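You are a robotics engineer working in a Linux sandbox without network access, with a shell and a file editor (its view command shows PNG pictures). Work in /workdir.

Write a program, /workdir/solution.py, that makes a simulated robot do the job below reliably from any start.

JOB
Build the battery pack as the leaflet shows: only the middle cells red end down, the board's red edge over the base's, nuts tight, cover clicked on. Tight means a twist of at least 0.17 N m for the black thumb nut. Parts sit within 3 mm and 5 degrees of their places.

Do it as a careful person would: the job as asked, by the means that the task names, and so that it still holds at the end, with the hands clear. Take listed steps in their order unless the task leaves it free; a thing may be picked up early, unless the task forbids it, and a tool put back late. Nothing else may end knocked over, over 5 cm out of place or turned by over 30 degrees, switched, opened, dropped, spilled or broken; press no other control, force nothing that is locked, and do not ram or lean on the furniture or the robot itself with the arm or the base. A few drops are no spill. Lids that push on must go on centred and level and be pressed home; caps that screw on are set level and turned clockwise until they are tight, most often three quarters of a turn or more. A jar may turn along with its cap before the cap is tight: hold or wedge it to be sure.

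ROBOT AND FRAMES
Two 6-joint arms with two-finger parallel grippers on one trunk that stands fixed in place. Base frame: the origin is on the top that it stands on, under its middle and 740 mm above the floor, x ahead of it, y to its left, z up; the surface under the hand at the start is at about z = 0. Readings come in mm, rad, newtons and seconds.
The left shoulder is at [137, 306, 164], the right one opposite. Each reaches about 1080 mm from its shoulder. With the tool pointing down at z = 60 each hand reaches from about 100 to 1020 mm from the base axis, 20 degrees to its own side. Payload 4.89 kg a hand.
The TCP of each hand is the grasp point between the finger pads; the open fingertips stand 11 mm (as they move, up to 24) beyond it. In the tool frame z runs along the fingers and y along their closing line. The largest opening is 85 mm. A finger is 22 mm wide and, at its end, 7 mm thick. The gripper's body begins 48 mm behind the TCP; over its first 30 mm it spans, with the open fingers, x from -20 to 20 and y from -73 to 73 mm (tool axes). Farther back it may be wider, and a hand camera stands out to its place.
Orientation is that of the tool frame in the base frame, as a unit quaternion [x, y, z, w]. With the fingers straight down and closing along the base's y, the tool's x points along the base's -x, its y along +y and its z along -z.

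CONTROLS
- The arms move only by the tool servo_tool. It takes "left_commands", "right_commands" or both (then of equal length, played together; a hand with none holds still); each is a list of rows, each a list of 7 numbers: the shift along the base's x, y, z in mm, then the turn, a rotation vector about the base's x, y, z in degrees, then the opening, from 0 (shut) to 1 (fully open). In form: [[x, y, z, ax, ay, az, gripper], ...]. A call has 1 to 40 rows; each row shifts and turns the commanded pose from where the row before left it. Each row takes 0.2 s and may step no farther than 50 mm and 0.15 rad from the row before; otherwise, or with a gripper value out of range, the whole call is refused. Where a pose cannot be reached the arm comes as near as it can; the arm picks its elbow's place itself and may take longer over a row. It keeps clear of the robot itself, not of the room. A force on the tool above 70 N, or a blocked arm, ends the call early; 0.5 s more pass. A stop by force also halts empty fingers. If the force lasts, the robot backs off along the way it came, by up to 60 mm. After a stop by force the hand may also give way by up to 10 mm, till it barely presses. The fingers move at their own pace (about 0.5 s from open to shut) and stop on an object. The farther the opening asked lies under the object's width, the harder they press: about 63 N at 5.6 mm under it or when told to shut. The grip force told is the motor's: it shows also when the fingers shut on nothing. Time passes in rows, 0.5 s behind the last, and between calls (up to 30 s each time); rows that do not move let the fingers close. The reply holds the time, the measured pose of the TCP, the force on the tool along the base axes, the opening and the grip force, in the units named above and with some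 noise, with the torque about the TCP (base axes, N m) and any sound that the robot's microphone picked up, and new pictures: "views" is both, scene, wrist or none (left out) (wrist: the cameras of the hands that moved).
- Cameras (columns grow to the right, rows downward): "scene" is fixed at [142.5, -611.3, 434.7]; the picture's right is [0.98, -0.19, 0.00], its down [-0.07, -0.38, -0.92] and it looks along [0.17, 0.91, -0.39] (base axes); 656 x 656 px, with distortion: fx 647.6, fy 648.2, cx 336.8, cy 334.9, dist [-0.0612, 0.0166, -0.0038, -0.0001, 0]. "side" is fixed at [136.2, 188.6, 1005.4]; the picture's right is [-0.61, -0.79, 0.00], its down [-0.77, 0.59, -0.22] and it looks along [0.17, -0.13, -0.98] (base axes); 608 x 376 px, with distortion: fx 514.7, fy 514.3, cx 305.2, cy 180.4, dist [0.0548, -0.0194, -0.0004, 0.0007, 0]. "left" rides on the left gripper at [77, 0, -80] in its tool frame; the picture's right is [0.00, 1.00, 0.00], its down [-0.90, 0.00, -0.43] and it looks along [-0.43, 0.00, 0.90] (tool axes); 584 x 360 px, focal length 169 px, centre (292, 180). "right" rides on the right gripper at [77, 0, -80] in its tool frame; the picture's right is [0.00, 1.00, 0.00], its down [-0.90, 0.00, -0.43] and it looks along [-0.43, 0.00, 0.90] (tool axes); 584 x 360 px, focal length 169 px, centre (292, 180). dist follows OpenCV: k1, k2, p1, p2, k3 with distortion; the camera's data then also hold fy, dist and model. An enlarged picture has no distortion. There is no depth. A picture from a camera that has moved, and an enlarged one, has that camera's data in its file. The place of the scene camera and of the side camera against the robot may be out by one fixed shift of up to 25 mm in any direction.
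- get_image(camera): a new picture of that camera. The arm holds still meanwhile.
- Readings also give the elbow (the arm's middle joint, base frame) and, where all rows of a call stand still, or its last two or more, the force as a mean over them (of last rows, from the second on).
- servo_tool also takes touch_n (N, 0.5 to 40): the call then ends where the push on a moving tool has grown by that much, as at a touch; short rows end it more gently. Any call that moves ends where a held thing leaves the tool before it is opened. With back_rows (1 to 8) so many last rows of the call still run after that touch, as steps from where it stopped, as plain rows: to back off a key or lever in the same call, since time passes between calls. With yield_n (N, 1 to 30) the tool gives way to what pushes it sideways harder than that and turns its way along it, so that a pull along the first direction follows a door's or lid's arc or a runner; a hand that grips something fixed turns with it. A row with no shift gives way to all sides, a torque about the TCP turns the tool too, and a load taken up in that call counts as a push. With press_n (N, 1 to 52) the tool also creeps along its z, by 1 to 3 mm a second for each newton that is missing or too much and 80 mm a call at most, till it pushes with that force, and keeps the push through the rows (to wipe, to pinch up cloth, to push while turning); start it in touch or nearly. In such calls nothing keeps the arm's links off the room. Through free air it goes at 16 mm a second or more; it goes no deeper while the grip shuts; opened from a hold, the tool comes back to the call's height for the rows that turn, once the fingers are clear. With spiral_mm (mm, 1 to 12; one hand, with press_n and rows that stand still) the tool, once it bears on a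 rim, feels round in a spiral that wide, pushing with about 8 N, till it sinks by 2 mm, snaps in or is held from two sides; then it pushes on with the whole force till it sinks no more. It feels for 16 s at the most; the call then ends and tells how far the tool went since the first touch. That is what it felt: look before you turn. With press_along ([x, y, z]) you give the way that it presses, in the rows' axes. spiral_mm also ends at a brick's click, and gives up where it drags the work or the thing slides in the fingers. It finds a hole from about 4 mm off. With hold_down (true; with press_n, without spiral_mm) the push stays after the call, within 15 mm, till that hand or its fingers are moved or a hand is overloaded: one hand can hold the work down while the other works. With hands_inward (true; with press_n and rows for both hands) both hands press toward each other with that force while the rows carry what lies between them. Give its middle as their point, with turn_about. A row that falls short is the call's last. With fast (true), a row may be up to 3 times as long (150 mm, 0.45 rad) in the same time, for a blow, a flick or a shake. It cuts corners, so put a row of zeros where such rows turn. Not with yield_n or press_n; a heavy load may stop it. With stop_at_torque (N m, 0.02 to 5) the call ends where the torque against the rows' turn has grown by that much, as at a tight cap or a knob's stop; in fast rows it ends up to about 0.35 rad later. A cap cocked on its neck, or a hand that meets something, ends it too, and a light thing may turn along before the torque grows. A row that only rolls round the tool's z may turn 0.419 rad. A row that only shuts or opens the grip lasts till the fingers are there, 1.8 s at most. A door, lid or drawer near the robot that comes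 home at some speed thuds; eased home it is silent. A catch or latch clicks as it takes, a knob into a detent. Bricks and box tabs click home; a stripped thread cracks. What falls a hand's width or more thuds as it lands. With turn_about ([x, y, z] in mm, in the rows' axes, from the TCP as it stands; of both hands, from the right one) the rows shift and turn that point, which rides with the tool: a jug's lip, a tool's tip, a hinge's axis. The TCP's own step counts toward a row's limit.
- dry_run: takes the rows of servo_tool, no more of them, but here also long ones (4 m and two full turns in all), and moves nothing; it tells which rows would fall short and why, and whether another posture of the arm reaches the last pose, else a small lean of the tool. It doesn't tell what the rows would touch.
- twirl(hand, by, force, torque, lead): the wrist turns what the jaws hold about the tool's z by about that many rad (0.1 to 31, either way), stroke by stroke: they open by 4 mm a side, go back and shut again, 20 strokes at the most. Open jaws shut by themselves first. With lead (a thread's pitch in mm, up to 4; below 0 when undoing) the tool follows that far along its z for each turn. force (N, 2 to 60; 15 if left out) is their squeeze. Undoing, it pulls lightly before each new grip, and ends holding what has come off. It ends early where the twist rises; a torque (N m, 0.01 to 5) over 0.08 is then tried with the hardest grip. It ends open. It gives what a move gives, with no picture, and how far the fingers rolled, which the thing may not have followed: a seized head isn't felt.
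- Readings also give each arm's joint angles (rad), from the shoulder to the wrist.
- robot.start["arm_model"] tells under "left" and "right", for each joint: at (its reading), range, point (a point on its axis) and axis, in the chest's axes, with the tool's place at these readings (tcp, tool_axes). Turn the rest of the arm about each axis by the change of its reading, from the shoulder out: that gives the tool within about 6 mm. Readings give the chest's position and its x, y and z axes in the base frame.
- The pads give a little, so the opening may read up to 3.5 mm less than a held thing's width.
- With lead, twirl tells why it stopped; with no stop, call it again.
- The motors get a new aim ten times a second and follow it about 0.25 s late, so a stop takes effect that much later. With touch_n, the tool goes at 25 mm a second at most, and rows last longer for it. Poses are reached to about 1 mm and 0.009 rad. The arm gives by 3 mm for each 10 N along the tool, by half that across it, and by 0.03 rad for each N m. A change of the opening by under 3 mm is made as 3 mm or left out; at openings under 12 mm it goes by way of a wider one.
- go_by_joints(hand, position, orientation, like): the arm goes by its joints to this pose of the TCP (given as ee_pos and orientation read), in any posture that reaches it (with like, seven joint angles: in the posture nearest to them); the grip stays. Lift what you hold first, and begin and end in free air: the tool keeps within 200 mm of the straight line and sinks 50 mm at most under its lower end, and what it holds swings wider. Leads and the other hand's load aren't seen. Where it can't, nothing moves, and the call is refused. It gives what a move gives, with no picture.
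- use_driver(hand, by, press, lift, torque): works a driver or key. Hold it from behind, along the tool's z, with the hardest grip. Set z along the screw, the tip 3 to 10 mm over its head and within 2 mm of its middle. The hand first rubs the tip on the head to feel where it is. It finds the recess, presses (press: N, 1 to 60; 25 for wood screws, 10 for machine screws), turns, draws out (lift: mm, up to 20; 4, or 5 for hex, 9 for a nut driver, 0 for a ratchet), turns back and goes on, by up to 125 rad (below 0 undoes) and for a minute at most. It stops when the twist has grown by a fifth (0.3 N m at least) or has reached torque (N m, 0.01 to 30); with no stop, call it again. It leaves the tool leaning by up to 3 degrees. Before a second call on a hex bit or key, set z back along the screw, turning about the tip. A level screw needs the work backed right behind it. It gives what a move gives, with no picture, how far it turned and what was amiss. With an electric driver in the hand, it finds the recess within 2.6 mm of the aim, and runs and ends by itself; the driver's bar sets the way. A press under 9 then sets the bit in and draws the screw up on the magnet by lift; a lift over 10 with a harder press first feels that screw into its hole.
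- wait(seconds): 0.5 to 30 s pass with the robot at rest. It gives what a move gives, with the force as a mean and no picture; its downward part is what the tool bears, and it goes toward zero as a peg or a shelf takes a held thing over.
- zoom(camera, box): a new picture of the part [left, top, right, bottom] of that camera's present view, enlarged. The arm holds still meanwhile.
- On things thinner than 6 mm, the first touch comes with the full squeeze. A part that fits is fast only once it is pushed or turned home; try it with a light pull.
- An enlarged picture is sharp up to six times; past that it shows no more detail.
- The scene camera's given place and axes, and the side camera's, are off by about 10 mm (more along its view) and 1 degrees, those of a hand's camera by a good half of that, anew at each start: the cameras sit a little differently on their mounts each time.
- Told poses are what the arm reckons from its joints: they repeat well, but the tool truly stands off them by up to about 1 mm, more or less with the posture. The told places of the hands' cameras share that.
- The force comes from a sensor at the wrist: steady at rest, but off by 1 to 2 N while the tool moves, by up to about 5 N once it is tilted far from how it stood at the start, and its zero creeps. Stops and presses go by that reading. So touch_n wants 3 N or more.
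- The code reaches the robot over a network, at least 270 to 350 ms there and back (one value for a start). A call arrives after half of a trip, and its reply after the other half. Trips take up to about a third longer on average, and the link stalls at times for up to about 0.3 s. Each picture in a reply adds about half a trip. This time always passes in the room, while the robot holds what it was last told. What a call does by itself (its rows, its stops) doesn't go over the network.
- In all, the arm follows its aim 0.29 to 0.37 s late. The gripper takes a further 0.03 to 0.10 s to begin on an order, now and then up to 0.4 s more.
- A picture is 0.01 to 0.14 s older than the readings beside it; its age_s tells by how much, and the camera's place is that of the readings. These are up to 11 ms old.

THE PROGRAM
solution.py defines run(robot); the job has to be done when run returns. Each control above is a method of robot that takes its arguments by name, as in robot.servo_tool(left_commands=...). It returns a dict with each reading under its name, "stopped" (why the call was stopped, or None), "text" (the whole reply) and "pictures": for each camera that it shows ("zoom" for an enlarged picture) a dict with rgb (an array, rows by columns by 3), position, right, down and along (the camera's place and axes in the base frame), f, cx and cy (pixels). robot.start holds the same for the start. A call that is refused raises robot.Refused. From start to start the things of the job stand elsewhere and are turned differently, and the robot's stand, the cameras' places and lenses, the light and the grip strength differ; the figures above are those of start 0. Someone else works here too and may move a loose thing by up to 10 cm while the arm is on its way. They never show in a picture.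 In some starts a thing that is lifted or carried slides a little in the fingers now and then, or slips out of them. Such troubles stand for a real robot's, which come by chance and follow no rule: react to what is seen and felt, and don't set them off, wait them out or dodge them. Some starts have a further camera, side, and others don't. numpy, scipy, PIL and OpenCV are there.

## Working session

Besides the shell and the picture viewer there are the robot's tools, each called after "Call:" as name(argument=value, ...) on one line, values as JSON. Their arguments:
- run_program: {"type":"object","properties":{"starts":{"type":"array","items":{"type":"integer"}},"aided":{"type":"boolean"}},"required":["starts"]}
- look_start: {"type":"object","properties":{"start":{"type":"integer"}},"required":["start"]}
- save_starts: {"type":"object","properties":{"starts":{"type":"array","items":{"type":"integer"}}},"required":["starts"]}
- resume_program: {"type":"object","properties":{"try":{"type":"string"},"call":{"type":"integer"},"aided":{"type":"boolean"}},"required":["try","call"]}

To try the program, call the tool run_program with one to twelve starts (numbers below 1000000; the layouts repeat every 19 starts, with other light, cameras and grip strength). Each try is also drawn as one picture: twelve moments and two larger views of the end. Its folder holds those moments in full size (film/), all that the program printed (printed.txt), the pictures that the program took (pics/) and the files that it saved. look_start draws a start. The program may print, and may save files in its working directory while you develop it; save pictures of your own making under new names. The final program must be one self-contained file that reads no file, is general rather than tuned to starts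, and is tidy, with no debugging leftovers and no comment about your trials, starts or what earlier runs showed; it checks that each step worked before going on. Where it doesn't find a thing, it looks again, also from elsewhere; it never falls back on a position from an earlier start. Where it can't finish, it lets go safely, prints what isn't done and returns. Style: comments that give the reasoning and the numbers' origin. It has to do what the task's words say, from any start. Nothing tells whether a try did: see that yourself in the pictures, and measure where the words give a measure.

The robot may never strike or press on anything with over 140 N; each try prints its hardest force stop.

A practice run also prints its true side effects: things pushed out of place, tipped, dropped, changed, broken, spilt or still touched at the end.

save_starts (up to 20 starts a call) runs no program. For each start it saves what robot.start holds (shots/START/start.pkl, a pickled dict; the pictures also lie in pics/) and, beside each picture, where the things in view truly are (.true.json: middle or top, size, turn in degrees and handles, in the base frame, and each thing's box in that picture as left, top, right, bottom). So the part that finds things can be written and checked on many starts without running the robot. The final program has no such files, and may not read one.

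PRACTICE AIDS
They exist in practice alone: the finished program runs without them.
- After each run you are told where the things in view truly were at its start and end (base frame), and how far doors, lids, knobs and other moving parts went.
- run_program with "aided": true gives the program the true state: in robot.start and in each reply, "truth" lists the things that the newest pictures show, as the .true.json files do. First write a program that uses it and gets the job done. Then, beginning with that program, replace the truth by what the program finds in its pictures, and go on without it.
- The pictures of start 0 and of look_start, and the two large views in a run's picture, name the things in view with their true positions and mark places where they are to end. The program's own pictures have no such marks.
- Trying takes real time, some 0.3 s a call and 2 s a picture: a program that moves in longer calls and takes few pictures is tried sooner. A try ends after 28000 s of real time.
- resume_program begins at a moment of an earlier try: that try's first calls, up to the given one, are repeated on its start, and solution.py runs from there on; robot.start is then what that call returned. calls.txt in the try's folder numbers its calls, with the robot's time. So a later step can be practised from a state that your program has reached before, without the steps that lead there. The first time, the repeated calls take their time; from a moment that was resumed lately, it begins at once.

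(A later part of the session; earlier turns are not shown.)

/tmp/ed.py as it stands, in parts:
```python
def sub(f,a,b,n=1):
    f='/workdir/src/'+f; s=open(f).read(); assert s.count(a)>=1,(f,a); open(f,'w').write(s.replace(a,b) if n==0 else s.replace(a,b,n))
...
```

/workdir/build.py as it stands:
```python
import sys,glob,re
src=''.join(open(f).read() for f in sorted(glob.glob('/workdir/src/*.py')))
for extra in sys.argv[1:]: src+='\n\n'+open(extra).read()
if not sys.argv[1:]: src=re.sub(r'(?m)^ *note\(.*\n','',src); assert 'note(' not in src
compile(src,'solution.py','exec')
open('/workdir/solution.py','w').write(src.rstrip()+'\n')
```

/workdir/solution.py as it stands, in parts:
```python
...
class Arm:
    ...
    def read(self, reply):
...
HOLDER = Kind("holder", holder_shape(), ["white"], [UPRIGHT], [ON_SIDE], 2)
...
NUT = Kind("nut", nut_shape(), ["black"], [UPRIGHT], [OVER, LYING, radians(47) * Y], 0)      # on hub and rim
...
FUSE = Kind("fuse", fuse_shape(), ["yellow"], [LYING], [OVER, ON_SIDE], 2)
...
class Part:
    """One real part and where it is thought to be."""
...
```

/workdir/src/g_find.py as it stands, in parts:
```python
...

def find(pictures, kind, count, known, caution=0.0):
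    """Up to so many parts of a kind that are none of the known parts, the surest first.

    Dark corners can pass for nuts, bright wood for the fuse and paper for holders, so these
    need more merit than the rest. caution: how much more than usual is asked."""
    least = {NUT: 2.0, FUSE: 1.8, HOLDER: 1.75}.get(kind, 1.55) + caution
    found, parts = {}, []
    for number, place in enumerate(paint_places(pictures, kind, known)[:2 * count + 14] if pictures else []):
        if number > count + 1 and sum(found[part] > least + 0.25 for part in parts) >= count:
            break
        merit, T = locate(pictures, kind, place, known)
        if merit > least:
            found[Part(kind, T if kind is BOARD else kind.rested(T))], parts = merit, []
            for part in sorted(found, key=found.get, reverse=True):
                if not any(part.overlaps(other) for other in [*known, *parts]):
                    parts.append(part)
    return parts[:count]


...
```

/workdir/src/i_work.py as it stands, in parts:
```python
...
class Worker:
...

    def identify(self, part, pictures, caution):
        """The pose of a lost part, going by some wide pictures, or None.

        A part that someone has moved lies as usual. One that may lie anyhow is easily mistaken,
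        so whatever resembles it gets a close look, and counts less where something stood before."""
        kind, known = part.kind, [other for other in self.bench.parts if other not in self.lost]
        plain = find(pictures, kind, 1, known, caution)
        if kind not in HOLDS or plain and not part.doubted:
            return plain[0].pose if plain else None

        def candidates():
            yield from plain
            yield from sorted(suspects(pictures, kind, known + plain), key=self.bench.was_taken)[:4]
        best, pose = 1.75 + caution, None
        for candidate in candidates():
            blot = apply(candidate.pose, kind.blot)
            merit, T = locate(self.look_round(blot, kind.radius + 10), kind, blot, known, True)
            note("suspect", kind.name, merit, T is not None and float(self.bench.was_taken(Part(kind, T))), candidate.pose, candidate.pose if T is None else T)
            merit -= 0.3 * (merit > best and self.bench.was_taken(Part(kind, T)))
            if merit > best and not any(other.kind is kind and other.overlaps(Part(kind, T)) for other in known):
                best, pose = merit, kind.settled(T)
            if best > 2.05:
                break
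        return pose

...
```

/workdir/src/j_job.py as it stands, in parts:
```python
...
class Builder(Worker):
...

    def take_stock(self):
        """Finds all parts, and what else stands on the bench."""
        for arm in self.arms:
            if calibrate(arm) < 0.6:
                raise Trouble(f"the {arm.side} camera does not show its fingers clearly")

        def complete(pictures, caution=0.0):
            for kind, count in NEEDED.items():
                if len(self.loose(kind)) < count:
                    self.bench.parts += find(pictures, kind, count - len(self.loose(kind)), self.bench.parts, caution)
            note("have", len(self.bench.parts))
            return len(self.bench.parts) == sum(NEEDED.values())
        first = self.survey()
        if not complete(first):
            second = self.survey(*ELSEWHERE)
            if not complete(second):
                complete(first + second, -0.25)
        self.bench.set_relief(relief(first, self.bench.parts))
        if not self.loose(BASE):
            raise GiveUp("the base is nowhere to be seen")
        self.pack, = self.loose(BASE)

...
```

Call:
run_program(starts=[0,32,33,34,35,36,37])

```text
start 0: the program ran to its end; ended at 2281 s after 1251 calls; force stops 0; side effects: none; picture: runs/047_start0/film.png
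truly, at the start (base frame, mm): battery pack base middle [252.0, 118.0, 44.0], turned -84.0 degrees; cell holder middle [342.0, 246.0, 9.0], turned -176.0 degrees; cell holder middle [341.0, 380.0, 9.0], turned 83.0 degrees; teal cell middle [178.0, -38.0, 38.0], turned 82.0 degrees; teal cell middle [184.0, 3.0, 38.0], turned 152.0 degrees; teal cell middle [177.0, -157.0, 32.0], turned -12.0 degrees; teal cell middle [266.0, 12.0, 32.0], turned -156.0 degrees; teal cell middle [217.0, -86.0, 38.0], turned 2.0 degrees; teal cell middle [223.0, -45.0, 38.0], turned 72.0 degrees; blue spacer middle [238.0, 287.0, 15.0], turned 85.0 degrees; blue spacer middle [306.0, -117.0, 15.0], turned 15.0 degrees; green contact board middle [452.0, -39.0, 16.0], turned 176.0 degrees; black thumb nut middle [418.0, 160.0, 8.0], turned 79.0 degrees; black thumb nut middle [478.0, 221.0, 8.0], turned -55.0 degrees; yellow blade fuse middle [346.0, -25.0, 3.0], turned -99.0 degrees; purple balance module middle [145.0, 109.0, 7.0], turned 10.0 degrees
truly, at the end (base frame, mm): battery pack base middle [251.0, 117.0, 44.0], turned -84.0 degrees; cell holder middle [251.0, 117.0, 70.0], turned 96.0 degrees; cell holder middle [251.0, 117.0, 23.0], turned 96.0 degrees; teal cell middle [271.0, 95.0, 46.0], turned 93.0 degrees; teal cell middle [234.0, 115.0, 46.0], turned 111.0 degrees; teal cell middle [266.0, 142.0, 46.0], turned -27.0 degrees; teal cell middle [231.0, 139.0, 46.0], turned -144.0 degrees; teal cell middle [268.0, 119.0, 46.0], turned 7.0 degrees; teal cell middle [236.0, 91.0, 46.0], turned 85.0 degrees; blue spacer middle [246.0, 164.0, 46.0], turned 88.0 degrees; blue spacer middle [256.0, 71.0, 46.0], turned 41.0 degrees; green contact board middle [251.0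, 117.0, 86.0], turned -84.0 degrees; black thumb nut middle [246.0, 164.0, 89.0], turned 17.0 degrees; black thumb nut middle [256.0, 70.0, 89.0], turned -139.0 degrees; yellow blade fuse middle [252.0, 101.0, 95.0], turned -84.0 degrees; purple balance module middle [249.0, 133.0, 96.0], turned 96.0 degrees
injected cell
Trouble: the cell has slipped out.
Trouble: the cell is not on the pack.
injected cell
Trouble: the cell has slipped out.
injected cover
BUILT
calls 1251 sim 2280 wall 3397

start 32: the program ran to its end; ended at 2123 s after 1241 calls; force stops 0; side effects: none; picture: runs/047_start32/film.png
truly, at the start (base frame, mm): battery pack base middle [218.0, 52.0, 44.0], turned -3.0 degrees; cell holder middle [175.0, 196.0, 9.0], turned 112.0 degrees; cell holder middle [315.0, 253.0, 9.0], turned -116.0 degrees; teal cell middle [267.0, -183.0, 38.0], turned 83.0 degrees; teal cell middle [272.0, -141.0, 38.0], turned 153.0 degrees; teal cell middle [125.0, -89.0, 32.0], turned 151.0 degrees; teal cell middle [361.0, -86.0, 32.0], turned -78.0 degrees; teal cell middle [307.0, -230.0, 38.0], turned 3.0 degrees; teal cell middle [313.0, -189.0, 38.0], turned 73.0 degrees; blue spacer middle [251.0, -90.0, 15.0], turned -166.0 degrees; blue spacer middle [288.0, -59.0, 15.0], turned -81.0 degrees; green contact board middle [451.0, -189.0, 17.0], turned -149.0 degrees; black thumb nut middle [444.0, 107.0, 8.0], turned 85.0 degrees; black thumb nut middle [425.0, 16.0, 8.0], turned -158.0 degrees; yellow blade fuse middle [414.0, -89.0, 3.0], turned 146.0 degrees; purple balance module middle [314.0, 139.0, 7.0], turned -117.0 degrees
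truly, at the end (base frame, mm): battery pack base middle [253.0, 59.0, 44.0], turned -20.0 degrees; cell holder middle [252.0, 59.0, 23.0], turned 160.0 degrees; cell holder middle [253.0, 59.0, 70.0], turned 160.0 degrees; teal cell middle [281.0, 68.0, 46.0], turned 75.0 degrees; teal cell middle [259.0, 76.0, 46.0], turned -179.0 degrees; teal cell middle [236.0, 84.0, 46.0], turned -159.0 degrees; teal cell middle [224.0, 51.0, 46.0], turned -65.0 degrees; teal cell middle [246.0, 43.0, 46.0], turned -53.0 degrees; teal cell middle [269.0, 35.0, 46.0], turned 81.0 degrees; blue spacer middle [297.0, 43.0, 46.0], turned -135.0 degrees; blue spacer middle [209.0, 75.0, 46.0], turned -62.0 degrees; green contact board middle [253.0, 59.0, 86.0], turned -20.0 degrees; black thumb nut middle [297.0, 43.0, 89.0], turned 52.0 degrees; black thumb nut middle [208.0, 75.0, 89.0], turned 169.0 degrees; yellow blade fuse middle [268.0, 54.0, 95.0], turned 160.0 degrees; purple balance module middle [238.0, 65.0, 96.0], turned 160.0 degrees
injected cell
Trouble: the cell has slipped out.
injected holder
Trouble: the holder has slipped out.
injected fuse
Trouble: the fuse has slipped out.
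Trouble: the fuse is not on the pack.
BUILT
calls 1241 sim 2123 wall 3376

start 33: the program ran to its end; ended at 2533 s after 1419 calls; force stops 0; side effects: none; picture: runs/047_start33/film.png
truly, at the start (base frame, mm): battery pack base middle [246.0, -31.0, 44.0], turned -178.0 degrees; cell holder middle [143.0, 89.0, 9.0], turned -53.0 degrees; cell holder middle [290.0, 121.0, 9.0], turned -138.0 degrees; teal cell middle [266.0, -209.0, 38.0], turned 102.0 degrees; teal cell middle [258.0, -168.0, 38.0], turned 172.0 degrees; teal cell middle [133.0, -185.0, 32.0], turned 91.0 degrees; teal cell middle [303.0, -158.0, 38.0], turned -48.0 degrees; teal cell middle [320.0, -240.0, 38.0], turned 22.0 degrees; teal cell middle [312.0, -199.0, 38.0], turned 92.0 degrees; blue spacer middle [178.0, -190.0, 15.0], turned 104.0 degrees; blue spacer middle [348.0, -10.0, 15.0], turned 38.0 degrees; green contact board middle [405.0, -231.0, 21.0], turned -80.0 degrees; black thumb nut middle [404.0, 292.0, 8.0], turned -169.0 degrees; black thumb nut middle [390.0, 137.0, 8.0], turned -119.0 degrees; yellow blade fuse middle [484.0, -170.0, 3.0], turned -73.0 degrees; purple balance module middle [151.0, -311.0, 7.0], turned -163.0 degrees
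truly, at the end (base frame, mm): battery pack base middle [248.0, -31.0, 44.0], turned -177.0 degrees; cell holder middle [248.0, -31.0, 23.0], turned 3.0 degrees; cell holder middle [248.0, -31.0, 70.0], turned -177.0 degrees; teal cell middle [273.0, -47.0, 46.0], turned 104.0 degrees; teal cell middle [247.0, -13.0, 46.0], turned 122.0 degrees; teal cell middle [271.0, -12.0, 46.0], turned 69.0 degrees; teal cell middle [225.0, -49.0, 46.0], turned -36.0 degrees; teal cell middle [249.0, -48.0, 46.0], turned 38.0 degrees; teal cell middle [223.0, -14.0, 46.0], turned 129.0 degrees; blue spacer middle [295.0, -29.0, 46.0], turned -70.0 degrees; blue spacer middle [201.0, -33.0, 46.0], turned 24.0 degrees; green contact board middle [248.0, -30.0, 86.0], turned -177.0 degrees; black thumb nut middle [295.0, -29.0, 89.0], turned 131.0 degrees; black thumb nut middle [201.0, -33.0, 89.0], turned 140.0 degrees; yellow blade fuse middle [232.0, -31.0, 95.0], turned 3.0 degrees; orange pack cover middle [248.0, -31.0, 73.0], turned -177.0 degrees
injected cell
Trouble: the cell has slipped out.
Trouble: the cell is not on the pack.
Trouble: the cell may not have stayed as it was put.
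Trouble: the spacer is not where it was.
injected nut
Trouble: the nut has slipped out.
Trouble: the nut is not on the pack.
BUILT
calls 1419 sim 2532 wall 3527

start 34: the program ran to its end; ended at 2080 s after 1122 calls; force stops 0; side effects: none; picture: runs/047_start34/film.png
truly, at the start (base frame, mm): battery pack base middle [182.0, 118.0, 44.0], turned -145.0 degrees; cell holder middle [177.0, 284.0, 9.0], turned -29.0 degrees; cell holder middle [328.0, 166.0, 9.0], turned -113.0 degrees; teal cell middle [280.0, -97.0, 38.0], turned 102.0 degrees; teal cell middle [271.0, -56.0, 38.0], turned 172.0 degrees; teal cell middle [111.0, -61.0, 32.0], turned -149.0 degrees; teal cell middle [316.0, -46.0, 38.0], turned -48.0 degrees; teal cell middle [334.0, -128.0, 38.0], turned 22.0 degrees; teal cell middle [325.0, -87.0, 38.0], turned 92.0 degrees; blue spacer middle [406.0, 132.0, 15.0], turned 113.0 degrees; blue spacer middle [215.0, -182.0, 15.0], turned -100.0 degrees; green contact board middle [430.0, -153.0, 20.0], turned 75.0 degrees; black thumb nut middle [450.0, 153.0, 8.0], turned -126.0 degrees; black thumb nut middle [426.0, 69.0, 8.0], turned 71.0 degrees; yellow blade fuse middle [162.0, -28.0, 3.0], turned -19.0 degrees; purple balance module middle [327.0, -199.0, 7.0], turned 101.0 degrees
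truly, at the end (base frame, mm): battery pack base middle [180.0, 119.0, 44.0], turned -148.0 degrees; cell holder middle [180.0, 120.0, 70.0], turned 32.0 degrees; cell holder middle [180.0, 120.0, 23.0], turned -148.0 degrees; teal cell middle [191.0, 147.0, 46.0], turned 86.0 degrees; teal cell middle [189.0, 105.0, 46.0], turned -172.0 degrees; teal cell middle [169.0, 92.0, 46.0], turned -114.0 degrees; teal cell middle [210.0, 118.0, 46.0], turned -36.0 degrees; teal cell middle [171.0, 135.0, 46.0], turned -16.0 degrees; teal cell middle [151.0, 122.0, 46.0], turned 85.0 degrees; blue spacer middle [220.0, 144.0, 46.0], turned 110.0 degrees; blue spacer middle [140.0, 95.0, 46.0], turned -93.0 degrees; green contact board middle [180.0, 120.0, 86.0], turned -148.0 degrees; black thumb nut middle [140.0, 94.0, 89.0], turned 173.0 degrees; black thumb nut middle [220.0, 144.0, 89.0], turned -36.0 degrees; yellow blade fuse middle [166.0, 111.0, 95.0], turned 32.0 degrees; purple balance module middle [193.0, 128.0, 96.0], turned 32.0 degrees
injected holder
Trouble: the holder has slipped out.
injected cell
Trouble: the cell has slipped out.
BUILT
calls 1122 sim 2080 wall 3273

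start 35: the program ran to its end; ended at 2598 s after 1433 calls; force stops 0; side effects: none; picture: runs/047_start35/film.png
truly, at the start (base frame, mm): battery pack base middle [267.0, 67.0, 44.0], turned -92.0 degrees; cell holder middle [257.0, 257.0, 9.0], turned 126.0 degrees; cell holder middle [363.0, 245.0, 9.0], turned -90.0 degrees; teal cell middle [294.0, -112.0, 38.0], turned 73.0 degrees; teal cell middle [306.0, -72.0, 38.0], turned 143.0 degrees; teal cell middle [192.0, -102.0, 32.0], turned -65.0 degrees; teal cell middle [350.0, -86.0, 38.0], turned -77.0 degrees; teal cell middle [326.0, -166.0, 38.0], turned -7.0 degrees; teal cell middle [338.0, -126.0, 38.0], turned 63.0 degrees; blue spacer middle [161.0, 22.0, 15.0], turned 108.0 degrees; blue spacer middle [382.0, 62.0, 15.0], turned 17.0 degrees; green contact board middle [479.0, -140.0, 7.0], turned 78.0 degrees; black thumb nut middle [422.0, 128.0, 8.0], turned 41.0 degrees; black thumb nut middle [490.0, 128.0, 8.0], turned -46.0 degrees; yellow blade fuse middle [470.0, 68.0, 3.0], turned 124.0 degrees; purple balance module middle [160.0, 102.0, 7.0], turned 101.0 degrees
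truly, at the end (base frame, mm): battery pack base middle [266.0, 68.0, 44.0], turned -93.0 degrees; cell holder middle [266.0, 68.0, 23.0], turned 87.0 degrees; cell holder middle [266.0, 68.0, 70.0], turned -93.0 degrees; teal cell middle [248.0, 45.0, 46.0], turned 83.0 degrees; teal cell middle [249.0, 69.0, 46.0], turned 140.0 degrees; teal cell middle [250.0, 93.0, 46.0], turned -72.0 degrees; teal cell middle [285.0, 91.0, 46.0], turned -63.0 degrees; teal cell middle [283.0, 67.0, 46.0], turned -9.0 degrees; teal cell middle [282.0, 43.0, 46.0], turned 74.0 degrees; blue spacer middle [269.0, 115.0, 46.0], turned 107.0 degrees; blue spacer middle [263.0, 21.0, 46.0], turned 4.0 degrees; green contact board middle [266.0, 68.0, 86.0], turned -93.0 degrees; black thumb nut middle [263.0, 21.0, 89.0], turned -154.0 degrees; black thumb nut middle [269.0, 115.0, 89.0], turned -50.0 degrees; yellow blade fuse middle [265.0, 52.0, 95.0], turned 87.0 degrees; purple balance module middle [267.0, 84.0, 96.0], turned 87.0 degrees
injected nut
Trouble: the nut has slipped out.
Trouble: the nut is not on the pack.
Trouble: the nut may not have stayed as it was put.
injected fuse
injected cover
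Trouble: the cover has slipped out.
BUILT
calls 1433 sim 2598 wall 3732

start 36: the program ran to its end; ended at 2567 s after 1477 calls; force stops 0; side effects: none; picture: runs/047_start36/film.png
truly, at the start (base frame, mm): battery pack base middle [232.0, 46.0, 44.0], turned 33.0 degrees; cell holder middle [186.0, 283.0, 9.0], turned 99.0 degrees; cell holder middle [345.0, 257.0, 9.0], turned -84.0 degrees; teal cell middle [299.0, -139.0, 38.0], turned 97.0 degrees; teal cell middle [294.0, -98.0, 38.0], turned 167.0 degrees; teal cell middle [339.0, -92.0, 38.0], turned -53.0 degrees; teal cell middle [350.0, -175.0, 38.0], turned 17.0 degrees; teal cell middle [345.0, -134.0, 38.0], turned 87.0 degrees; blue spacer middle [241.0, -97.0, 15.0], turned -175.0 degrees; blue spacer middle [477.0, 64.0, 15.0], turned -26.0 degrees; green contact board middle [466.0, -130.0, 14.0], turned 73.0 degrees; black thumb nut middle [367.0, 76.0, 8.0], turned 102.0 degrees; black thumb nut middle [434.0, 87.0, 8.0], turned 72.0 degrees; yellow blade fuse middle [255.0, 183.0, 3.0], turned 106.0 degrees; purple balance module middle [185.0, -174.0, 7.0], turned 88.0 degrees; orange pack cover middle [481.0, 261.0, 66.0], turned -87.0 degrees
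truly, at the end (base frame, mm): battery pack base middle [268.0, 60.0, 44.0], turned 32.0 degrees; cell holder middle [268.0, 60.0, 70.0], turned 32.0 degrees; cell holder middle [268.0, 60.0, 23.0], turned -148.0 degrees; teal cell middle [279.0, 88.0, 46.0], turned 102.0 degrees; teal cell middle [277.0, 45.0, 46.0], turned 139.0 degrees; teal cell middle [238.0, 62.0, 46.0], turned -25.0 degrees; teal cell middle [259.0, 75.0, 46.0], turned -95.0 degrees; teal cell middle [298.0, 58.0, 46.0], turned 88.0 degrees; blue spacer middle [308.0, 85.0, 46.0], turned -176.0 degrees; blue spacer middle [229.0, 35.0, 46.0], turned -28.0 degrees; green contact board middle [268.0, 60.0, 86.0], turned 32.0 degrees; black thumb nut middle [228.0, 35.0, 89.0], turned 38.0 degrees; black thumb nut middle [308.0, 85.0, 89.0], turned 11.0 degrees; yellow blade fuse middle [282.0, 68.0, 95.0], turned 32.0 degrees; orange pack cover middle [268.0, 60.0, 73.0], turned -148.0 degrees; fuse block middle [398.0, 13.0, 7.0], turned -90.0 degrees
injected cell
Trouble: the cell has slipped out.
Trouble: the cell is not on the pack.
Trouble: the cell may not have stayed as it was put.
BUILT
calls 1477 sim 2567 wall 3453

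start 37: the program ran to its end; ended at 1911 s after 1080 calls; force stops 0; side effects: none; picture: runs/047_start37/film.png
truly, at the start (base frame, mm): battery pack base middle [285.0, 58.0, 44.0], turned -80.0 degrees; cell holder middle [338.0, 217.0, 9.0], turned -33.0 degrees; cell holder middle [151.0, 56.0, 9.0], turned -56.0 degrees; teal cell middle [275.0, -122.0, 38.0], turned 99.0 degrees; teal cell middle [269.0, -81.0, 38.0], turned 169.0 degrees; teal cell middle [134.0, -78.0, 32.0], turned 64.0 degrees; teal cell middle [314.0, -73.0, 38.0], turned -51.0 degrees; teal cell middle [327.0, -156.0, 38.0], turned 19.0 degrees; teal cell middle [321.0, -115.0, 38.0], turned 89.0 degrees; blue spacer middle [182.0, 170.0, 15.0], turned -18.0 degrees; blue spacer middle [442.0, -220.0, 15.0], turned 170.0 degrees; green contact board middle [439.0, -69.0, 19.0], turned -20.0 degrees; black thumb nut middle [456.0, 126.0, 8.0], turned 77.0 degrees; black thumb nut middle [497.0, 41.0, 8.0], turned -49.0 degrees; yellow blade fuse middle [56.0, -99.0, 3.0], turned -15.0 degrees; purple balance module middle [400.0, -183.0, 7.0], turned -148.0 degrees
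truly, at the end (base frame, mm): battery pack base middle [283.0, 60.0, 44.0], turned -82.0 degrees; cell holder middle [283.0, 61.0, 23.0], turned -82.0 degrees; cell holder middle [283.0, 60.0, 70.0], turned -82.0 degrees; teal cell middle [269.0, 35.0, 46.0], turned 107.0 degrees; teal cell middle [266.0, 58.0, 46.0], turned 139.0 degrees; teal cell middle [297.0, 87.0, 46.0], turned 111.0 degrees; teal cell middle [263.0, 82.0, 46.0], turned -61.0 degrees; teal cell middle [300.0, 63.0, 46.0], turned 9.0 degrees; teal cell middle [304.0, 39.0, 46.0], turned 101.0 degrees; blue spacer middle [289.0, 14.0, 46.0], turned -15.0 degrees; blue spacer middle [276.0, 106.0, 46.0], turned 167.0 degrees; green contact board middle [283.0, 60.0, 86.0], turned -83.0 degrees; black thumb nut middle [289.0, 13.0, 89.0], turned -2.0 degrees; black thumb nut middle [277.0, 107.0, 89.0], turned -141.0 degrees; yellow blade fuse middle [285.0, 44.0, 95.0], turned -83.0 degrees; purple balance module middle [281.0, 76.0, 96.0], turned 97.0 degrees
Trouble: the nut is not where it was.
BUILT
calls 1080 sim 1910 wall 3142
```

```bash
cd /workdir; for n in 0 32 33 34 35 36; do echo "== $n"; grep -E "INJECTED|suspect|found|TROUBLE" runs/047_start$n/notes.txt | sed -E 's/ w[0-9]+//; s/ d \[.*//; s/  +/ /g' | cut -c1-70 | tr '\n' '|' ; echo; done
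```

```text
== 0
203 281s INJECTED cell|203 286s TROUBLE the cell has slipped out|215 314s TROUBLE the cell is not on the pack|247 360s suspect cell 2.13 0.00 at [223.3 -45.3 6. ]|247 360s found cell 0.00 0.00 at [223.2 -45.2 6. ]|328 513s INJECTED cell|328 516s TROUBLE the cell has slipped out|360 572s suspect cell 1.78 0.00 at [183.8 3.2 71.4]|486 750s suspect cell 1.81 0.00 at [183.7 3.1 71.2]|486 750s found cell 0.00 0.00 at [183.3 3.3 71. ]|1228 2230s INJECTED cover|
== 32
362 501s INJECTED cell|362 505s TROUBLE the cell has slipped out|394 566s suspect cell 1.89 0.00 at [229.4 56.8 14.8]|409 588s suspect cell 1.62 0.00 at [232.5 57.5 14.7]|424 609s suspect cell 1.91 0.00 at [ 272.3 -140.6 71.5]|424 609s found cell 0.00 0.00 at [ 272.4 -141. 71. ]|611 934s INJECTED holder|611 938s TROUBLE the holder has slipped out|649 996s suspect holder 2.34 0.00 at [314.3 254.3 -0.5]|649 996s found holder 0.00 0.00 at [314.3 254.3 0. ]|1039 1742s INJECTED fuse|1039 1749s TROUBLE the fuse has slipped out|1051 1775s TROUBLE the fuse is not on the pack|1083 1818s suspect fuse 2.15 0.00 at [309.7 -40.2 2.8]|1083 1818s found fuse 0.00 0.00 at [309.7 -40.2 2.8]|
== 33
201 266s INJECTED cell|201 271s TROUBLE the cell has slipped out|213 300s TROUBLE the cell is not on the pack|245 344s suspect cell 2.22 0.00 at [ 194.8 -152.2 8.7]|245 344s found cell 1.57 0.00 at [ 194.8 -152.2 8.8]|271 401s TROUBLE the cell may not have stayed as it was put|303 471s suspect cell 2.27 0.00 at [150.4 256. 8.7]|303 471s found cell 1.57 0.00 at [150.4 256. 8.8]|531 901s TROUBLE the spacer is not where it was|560 948s suspect spacer 2.22 0.00 at [ 162.9 -265.8 6.6]|560 948s found spacer 1.57 0.00 at [ 162.9 -265.8 7.5]|910 1563s INJECTED nut|910 1568s TROUBLE the nut has slipped out|922 1594s TROUBLE the nut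 is not on the pack|954 1639s suspect nut 1.91 0.00 at [239.3 64.2 15.6]|969 1684s suspect nut 1.45 1.00 at [ 402.3 -443.8 10.6]|987 1723s suspect nut 1.13 0.00 at [235. 370.5 43.3]|1002 1744s suspect nut 1.01 0.00 at [400.8 179.9 15.8]|1014 1762s suspect nut 1.04 0.00 at [225.8 353.1 68.4]|1014 1762s found nut 3.14 0.00 at [239.4 64.2 16. ]|
== 34
167 218s INJECTED holder|167 221s TROUBLE the holder has slipped out|199 277s suspect holder 2.06 0.00 at [176.8 284.2 -0. ]|199 277s found holder 0.00 0.00 at [176.8 284.2 -0. ]|356 566s INJECTED cell|356 572s TROUBLE the cell has slipped out|
== 35
550 891s INJECTED nut|550 896s TROUBLE the nut has slipped out|562 927s TROUBLE the nut is not on the pack|600 1019s suspect nut 1.03 0.00 at [245.6 418.1 100.9]|615 1038s suspect nut 1.58 0.00 at [393.5 445.8 10.6]|630 1064s suspect nut 1.36 0.00 at [ 312.3 -182.8 96.7]|645 1086s suspect nut 1.21 0.00 at [475.3 185.7 9.3]|767 1278s suspect nut 1.98 0.00 at [465. 116.3 16. ]|788 1322s suspect nut 1.32 0.00 at [310.2 494.9 11.1]|797 1335s suspect nut 1.41 0.00 at [117.5 380.2 25.6]|808 1349s suspect nut 1.53 0.00 at [253.3 495.5 3.2]|808 1349s found nut 3.14 0.00 at [465. 116.2 16. ]|834 1408s TROUBLE the nut may not have stayed as it was put|863 1448s suspect nut 2.17 0.00 at [203.6 260. -0. ]|863 1448s found nut 0.00 0.00 at [203.6 260. 0. ]|1186 2091s INJECTED fuse|1309 2337s INJECTED cover|1309 2342s TROUBLE the cover has slipped out|1338 2382s suspect cover 1.93 0.00 at [366.1 290.9 35.5]|1338 2382s found cover 0.00 0.00 at [366.1 290.9 35. ]|
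== 36
479 743s INJECTED cell|487 760s TROUBLE the cell has slipped out|499 794s TROUBLE the cell is not on the pack|531 855s suspect cell 2.20 0.00 at [197. 212.5 9.1]|531 855s found cell 1.57 0.00 at [197. 212.5 8.8]|606 998s TROUBLE the cell may not have stayed as it was put|638 1073s suspect cell 1.74 0.00 at [409. 152.2 64.2]|760 1232s suspect cell 2.12 0.00 at [407.4 151. 64.4]|760 1232s found cell 0.00 0.00 at [407.4 151. 65. ]|
```

View /workdir/runs/047_start35/film.png

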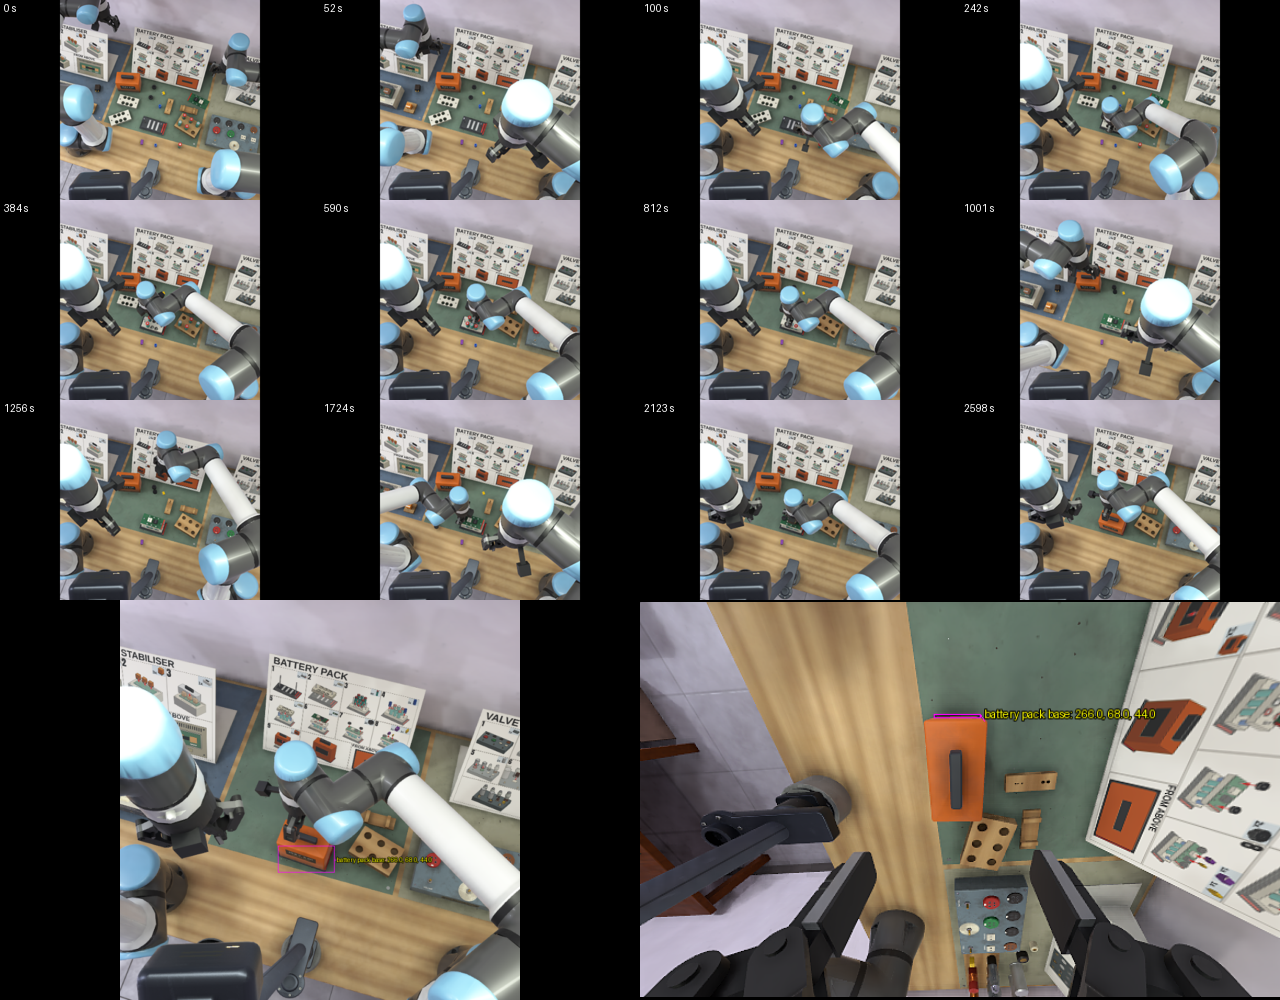

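```bash
cd /workdir && python - <<'EOF'
exec(open('/tmp/ed.py').read())
sub('g_find.py','''def find(pictures, kind, count, known, caution=0.0):
    """Up to so many parts of a kind that are none of the known parts, the surest first.

    Dark corners can pass for nuts, bright wood for the fuse and paper for holders, so these
    need more merit than the rest. caution: how much more than usual is asked."""
    least = {NUT: 2.0, FUSE: 1.8, HOLDER: 1.75}.get(kind, 1.55) + caution
    found, parts = {}, []
''','''def least_merit(kind):
    """Dark corners can pass for nuts, bright wood for the fuse and paper for holders, so these
    need more merit than the rest."""
    return {NUT: 2.0, FUSE: 1.8, HOLDER: 1.75}.get(kind, 1.55)


def find(pictures, kind, count, known, caution=0.0):
    """Up to so many parts of a kind that lie as usual and are none of the known parts, the
    surest first. caution: how much more merit than usual is asked."""
    least, found, parts = least_merit(kind) + caution, {}, []
''')
sub('i_work.py','''    def identify(self''','''    def accounted_for(self):
        return [part for part in self.bench.parts if part not in self.lost]

    def identify(self''')
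sub('i_work.py','''part.kind, [other for other in self.bench.parts if other not in self.lost]''','''part.kind, self.accounted_for()''')
sub('i_work.py','''        best, pose = 1.75 + caution, None
''','''        least = min(1.75, least_merit(kind))      # from close by, little else resembles a nut
        best, pose = least + caution, None
''')
sub('i_work.py','''best > 2.05:''','''best > least + 0.3:''')
sub('j_job.py','''    def take_stock(self):''','''    def accounted_for(self):
        built = [] if self.pack in self.lost else self.done
        return super().accounted_for() + [Part(step.kind, self.pack.pose @ step.place) for step in built]

    def take_stock(self):''')
EOF
python build.py; python -m pyflakes solution.py 2>&1 | head; awk 'length>130' solution.py | wc -l; awk 'length>120' solution.py | wc -l; wc -l solution.py; cat src/c_pic.py; sed -n 1,204p src/e_fit.py
```

```text
python3.13: No module named pyflakes
5
25
2792 solution.py
# ---------------------------------------------------------------------------------------
# Pictures
# ---------------------------------------------------------------------------------------

PICTURE_SIZE = np.array([584, 360])
# The parts' paints: hue and its tolerance in degrees, and the least saturation, on a plane
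# of logarithmic colour ratios that shadows hardly change. The bench's wood and mats stay
# under these saturations.
PAINTS = {"red": (6, 16, 0.42), "orange": (29, 12, 0.62), "yellow": (55, 11, 0.52), "green": (140, 19, 0.24),
          "teal": (169, 17, 0.25), "blue": (-137, 27, 0.34), "purple": (-70, 25, 0.27)}
USUAL_WHITE = 0.055 + 0.04j      # where white lies on that plane, in the light they were measured in


def chroma_of(rgb):
    red, green, blue = np.moveaxis(np.log(rgb + 10), -1, 0)
    return (2 * red - green - blue) / 6 ** 0.5 + 1j * (green - blue) / 2 ** 0.5


def colour_cast(pictures):
    """How far a camera's white is off. The brightest greyish things are paper and white plastic."""
    rgb = np.vstack([picture.smooth[::8, ::8].reshape(-1, 3) for picture in pictures])
    rgb = rgb[(abs(chroma_of(rgb) - USUAL_WHITE) < 0.25) & (rgb.max(axis=1) < 245)]
    light = rgb.sum(axis=1)
    return complex(np.mean(chroma_of(rgb[light >= np.percentile(light, 93)]))) - USUAL_WHITE


def ramp(value, middle, width):
    """Goes from 0 to 1 as the value passes the middle."""
    return np.clip(0.5 + (value - middle) / width, 0, 1)


def told_pose(picture):
    T = frame(picture["right"], picture["down"], picture["along"], picture["position"])
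    T[:3, :3] = Rotation.from_matrix(T[:3, :3]).as_matrix()
    return T


class Picture:
    """A picture of a hand camera, with the camera's pose and the tool's at that moment."""

    def __init__(self, arm, data):
        self.arm, self.rgb = arm, np.asarray(data["rgb"])
        self.smooth = cv2.GaussianBlur(self.rgb.astype(np.float32), (0, 0), 0.8)
        # The told centre counts from the first pixel's corner, arrays from its middle.
        self.f, self.centre = data["f"], np.array([data["cx"], data["cy"]]) - 0.5
        self.told = told_pose(data)
        self.tool = self.told @ inv(arm.told_mount)
        self.likenesses = {}
        self.fingers = [solid.moved(self.tool) for solid in [*finger_solids(arm.width), PALM]]

    @property
    def camera(self):
        return self.told @ self.arm.camera_error

    @cached_property
    def faintest_edge(self):
        """The least slope, in grey levels a pixel, that stands out from this picture's grain."""
        slopes = norm(self.smooth[::4, 2::4] - self.smooth[::4, :-2:4], axis=2) / 2
        return float(np.clip(3 * np.percentile(slopes, 30), 1.0, 2.5))

    @cached_property
    def lines(self):
        """Where the picture has edges: their strength (0 to 1) times the cosine and sine of
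        twice their direction. Clutter of all directions then averages to nothing."""
        level = np.log(self.smooth + 25)
        gx, gy = (cv2.Sobel(level, -1, *order, scale=1 / 8) for order in ((1, 0), (0, 1)))
        xx, xy, yy = (gx * gx).sum(axis=2), (gx * gy).sum(axis=2), (gy * gy).sum(axis=2)
        return cv2.GaussianBlur(np.dstack([xx - yy, 2 * xy]) / (xx + yy + 0.05 ** 2)[..., None], (0, 0), 0.8)

    def likeness(self, colour):
        """For each pixel, from 0 to 1, how well it agrees with a named colour."""
        if colour not in self.likenesses:
            self.likenesses[colour] = np.uint8(255 * self.judge(colour))      # bytes, to save memory
        return self.likenesses[colour] * np.float32(1 / 255)

    def judge(self, colour):
        chroma = chroma_of(self.smooth) - self.arm.cast
        if colour in PAINTS:
            hue, tolerance, saturation = PAINTS[colour]
            off = abs(np.angle(chroma * np.exp(-1j * radians(hue)), deg=True))
            return ramp(abs(chroma), saturation, 0.12) * ramp(-off, -tolerance, 10)
        grey = ramp(-abs(chroma), -0.22, 0.12)
        if colour == "grey":
            return grey
        # Exposure differs, so white and black are judged against the picture's median.
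        light = np.log(self.smooth + 10).mean(axis=2)
        light = (light - np.median(light[::4, ::4])) * (1 if colour in ("white", "not dark") else -1)
        return grey * ramp(light, 0.25 if colour in ("white", "black") else -0.35, 0.5)

    def from_plane(self, z, corner, step):
        """The homography from the cells (row along x, column along y) of a level grid."""
        lens = np.array([[self.f, 0, self.centre[0]], [0, self.f, self.centre[1]], [0, 0, 1]])
        return lens @ inv(self.camera)[:3] @ [[0, step, corner[0]], [step, 0, corner[1]], [0, 0, z], [0, 0, 1]]

    def project(self, points):
        local = apply(inv(self.camera), points)
        return self.f * local[..., :2] / np.maximum(local[..., 2:], 1e-3) + self.centre


# ---------------------------------------------------------------------------------------
# Fitting a shape to the edges in pictures
# ---------------------------------------------------------------------------------------

def in_sight(picture, points, solids):
    """Which points (base frame) lie in the picture and behind none of the solids."""
    pixels = picture.project(points)
    seen = ((pixels > 2) & (pixels < np.array(picture.rgb.shape[1::-1]) - 3)).all(axis=1)
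    eye = picture.camera[:3, 3]
    for solid in [*solids, *picture.fingers]:
        if seen.any():
            seen[seen] = ~solid.hides(points[seen], eye)
    return seen


def sample(image, pixels, border=cv2.BORDER_CONSTANT):
    pixels = np.asarray(pixels, np.float32)
    return cv2.remap(image, pixels[..., 0], pixels[..., 1], cv2.INTER_LINEAR, borderMode=border)


def edges_in_sight(picture, shape, T, others=()):
    """The shape's edge samples that the picture shows: in its own frame, and their directions."""
    eye = picture.camera[:3, 3]
    local, tangents = shape.outline(apply(inv(T), eye))
    points = apply(T, local)
    along = picture.project(apply(T, local + 0.1 * tangents)) - picture.project(points)
    seen = in_sight(picture, points, [*(s.moved(T) for s in shape.solids), *others])
    seen &= norm(along, axis=1) > 0.025 * picture.f / norm(points - eye, axis=1)      # not seen end on
    return local[seen], unit(along[seen])


def edge_support(picture, shape, T, offsets, others=(), lines=None):
    """How well the picture's edges follow the shape's, for each of many shifts of T."""
    local, along = edges_in_sight(picture, shape, T, others)
    if len(local) < 8:
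        return np.zeros(len(offsets))
    few = slice(None, None, ceil(len(local) / (80 if lines is None else 200)))
    ux, uy = along[few].T
    found = sample(picture.lines if lines is None else lines, picture.project(apply(T, local[few]) + offsets[:, None]))
    return (found * np.c_[uy ** 2 - ux ** 2, -2 * ux * uy]).sum(axis=2).mean(axis=1)


def blurred_lines(picture, point, blur_mm):
    return cv2.GaussianBlur(picture.lines, (0, 0), blur_mm * picture.f / norm(point - picture.camera[:3, 3]))


def scanned(picture, kind, T, others=()):
    """The pose on the bench round T that the picture's edges support best. A fit by itself
    finds edges only within a millimetre or two."""
    middle, step = apply(T, kind.middle), 0.2 + kind.radius / 50
    offsets = step * lattice(range(-13, 14), range(-13, 14), [0])
    lines = blurred_lines(picture, middle, 0.4 * step)
    angles = np.linspace(-0.5, 0.5, 29) if kind.symmetry or abs(T[2, 2]) < 0.98 else [0]
    spun = [shift(*middle) @ turn(Z * angle) @ shift(*-middle) @ T for angle in angles]
    support = np.array([edge_support(picture, kind.shape, S, offsets, others, lines) for S in spun])
    angle, offset = np.unravel_index(support.argmax(), support.shape)
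    return shift(*offsets[offset]) @ spun[angle]


def lattice(*axes):
    return np.array(np.meshgrid(*axes, indexing="ij"), float).reshape(len(axes), -1).T


class EdgeMatch:
    """For each edge sample in sight, the nearest good edge that the picture has there."""

    def __init__(self, picture, shape, T, reach_mm, others=()):
        self.picture = picture
        self.local, along = edges_in_sight(picture, shape, T, others)
        pixels = picture.project(apply(T, self.local))
        self.px_per_mm = picture.f / norm(T[:3, 3] - picture.camera[:3, 3])
        self.across = along[:, ::-1] * [1, -1]
        self.found, self.offsets = np.zeros(len(pixels), bool), np.zeros(len(pixels))
        if len(pixels):
            self.search(pixels, along, max(2.5, reach_mm * self.px_per_mm))
        self.targets = (pixels * self.across).sum(axis=1) + self.offsets

    def search(self, pixels, along, reach):
        steps = np.arange(-ceil(reach) - 2, ceil(reach) + 2.1, 0.5)
        lines = pixels[:, None] + steps[:, None] * self.across[:, None]
        profile = sum(sample(self.picture.smooth, lines + side * along[:, None], cv2.BORDER_REPLICATE)
                      for side in (-1.5, 0, 1.5)) / 3
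        slope = norm(profile[:, 2:] - profile[:, :-2], axis=2)
        before, here, after, steps = slope[:, :-2], slope[:, 1:-1], slope[:, 2:], steps[2:-2]
        peaks = (here >= before) & (here > after) & (here > self.picture.faintest_edge)
        merit = peaks * np.sqrt(here) * np.exp(-(steps / reach) ** 2)
        best = (np.arange(len(pixels)), merit.argmax(axis=1))
        bend = np.minimum(before[best] - 2 * here[best] + after[best], -1e-6)
        self.found = peaks[best]
        self.offsets = np.where(self.found, steps[best[1]] + 0.25 * (before[best] - after[best]) / bend, 0)

    def misses(self, T):
        """Misses in pixels at the pose T, the points, and each miss's gradient by its point."""
        points, camera = apply(T, self.local), self.picture.camera
        miss = (self.picture.project(points) * self.across).sum(axis=1) - self.targets
        seen = apply(inv(camera), points)
        depth = seen[:, 2:]
        gradient = np.c_[self.across, -(self.across * seen[:, :2] / depth).sum(axis=1)] * self.picture.f / depth
        return miss, points, gradient @ camera[:3, :3].T

    def weights(self, miss, reach_mm):
        scale = max(0.5, 0.3 * reach_mm * self.px_per_mm)
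        return self.found / (1 + (miss / scale) ** 2) / scale


def by_twist(points, gradient, origin):
    return np.c_[gradient, np.cross(points - origin, gradient)]


def nudged(T, twist):
    """T shifted and turned about its own origin, along the base's axes."""
    return placed(turn(twist[3:]) @ T, T[:3, 3] + twist[:3])


class Prior:
    """What is known of a pose beforehand: how far it may shift and turn along given axes."""

    def __init__(self, T, shifts, degrees, axes=np.eye(4)):
        self.T = T
        self.matrix = np.kron(np.eye(2), axes[:3, :3].T) / np.r_[shifts, np.radians(degrees)][:, None]

    def miss(self, T):
        return self.matrix @ np.r_[T[:3, 3] - self.T[:3, 3], rotvec_of(T @ inv(self.T))]


def fit(pictures, shape, prior, reaches=(3, 1.5, 0.8, 0.5), others=(), T=None):
    """The pose at which the shape's edges lie on the pictures', and the share that do."""
    T = prior.T if T is None else T
    for reach in reaches:
        matches = [EdgeMatch(picture, shape, T, reach, others) for picture in pictures]
        for _ in range(3):
            rows, misses, hits = [prior.matrix], [prior.miss(T)], []
            for match in matches:
                miss, points, gradient = match.misses(T)
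                weights = match.weights(miss, reach)
                rows.append(by_twist(points, gradient, T[:3, 3]) * weights[:, None])
                misses.append(miss * weights)
                hits.extend(match.found & (abs(miss) < max(0.9, 0.25 * match.px_per_mm)))
            if shape.is_round:      # its spin about its axis can't be seen, and must not drift
                rows.append([[0, 0, 0, *(1e4 * T[:3, 2])]])
                misses.append([0])
            rows = np.vstack(rows)
            T = nudged(T, -np.linalg.solve(rows.T @ rows, rows.T @ np.concatenate(misses)))
    return T, np.sum(hits) / max(len(hits), 12)


def shaken_fit(pictures, shape, prior, reaches, shake, count, others=(), T=None):
    """Where edges run close together a fit can settle on a wrong one, so this one starts
    anew from shaken poses till nearly all edges are met."""
    T, share = fit(pictures, shape, prior, reaches, others, T)
    for twist in np.random.default_rng(0).normal(size=(count, 6)) * shake:
        if share > 0.96:
            break
        other, other_share = fit(pictures, shape, prior, reaches, others, nudged(T, twist))
        if other_share > share:
            T, share = other, other_share
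    return T, share


def close_fit(picture, kind, T, shifts, degrees, reach, others=(), axes=np.eye(4)):
    """Fits one close picture, given how far off the pose may be along some axes.

    One picture tells distance only by size, and a rim seen 0.1 mm too wide puts a cell 2 mm
    too near. So the fitted place is weighed against the known one along the line of sight."""
    spread_of = np.r_[np.minimum(shifts, reach), np.radians(np.minimum(degrees, 2))]
    shake = abs(np.kron(np.eye(2), axes[:3, :3])) @ spread_of
    prior = Prior(T, shifts, degrees, axes)
    fitted, share = shaken_fit([picture], kind.shape, prior, (reach, 0.6 * reach, min(0.7, 0.6 * reach), 0.4), shake, 5, others)
    moved = apply(fitted, kind.middle) - apply(T, kind.middle)
    ray = apply(fitted, kind.middle) - picture.camera[:3, 3]
    doubt = np.outer(ray, ray) * (0.15 / kind.blot_width * 2) ** 2 + 0.05 ** 2 * np.eye(3)
    known = axes[:3, :3] @ np.diag(np.square(shifts)) @ axes[:3, :3].T
    return shift(*-doubt @ np.linalg.solve(known + doubt, moved)) @ fitted, share


def paint_seen(picture, shape, T, others=()):
    """How well the spots that are in sight have their colours (0 to 1)."""
    points, normals = apply(T, shape.spots[:, 0]), shape.spots[:, 1] @ T[:3, :3].T
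    seen = (unit(picture.camera[:3, 3] - points) * normals).sum(axis=1) > 0.3
    seen &= in_sight(picture, points + 0.3 * normals, [*(solid.moved(T) for solid in shape.solids), *others])
    # From near, a part may itself set the level against which black and white are judged.
    loosely = {"black": "not light", "white": "not dark"}
    scores = [sample(picture.likeness(loosely.get(colour, colour)), picture.project(points[seen & (shape.colours == colour)])[None])
              for colour in set(shape.colours[seen])]
    return np.hstack(scores).mean() if scores else 0.0


def zoom_on(arm, points, margin=6):
    """An enlarged picture in which the points (base frame) fill the frame."""
    camera = arm.pose @ arm.told_mount @ arm.camera_error
    local = apply(inv(camera), points)
    pixels = arm.focal * local[:, :2] / np.maximum(local[:, 2:], 1) + PICTURE_SIZE / 2
    low, high = (np.clip(p, 0, PICTURE_SIZE) for p in (pixels.min(axis=0) - margin, pixels.max(axis=0) + margin))
    # Past six times the picture shows no more detail.
    size = np.ceil(PICTURE_SIZE * np.clip(((high - low) / PICTURE_SIZE).max(), 1 / 6, 1))
    corner = np.clip(np.round((low + high - size) / 2), 0, PICTURE_SIZE - size)
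    return zoom(arm, [*corner, *(corner + size)])


def zoom(arm, box):
    reply = arm.robot.zoom(camera=arm.side, box=[int(v) for v in box])
    return Picture(arm, reply["pictures"]["zoom"])
```

```bash
cd /workdir && python build.py && cp solution.py /tmp/final_048.py && cp -r src /tmp/src_048
```

```text
(no output)
```

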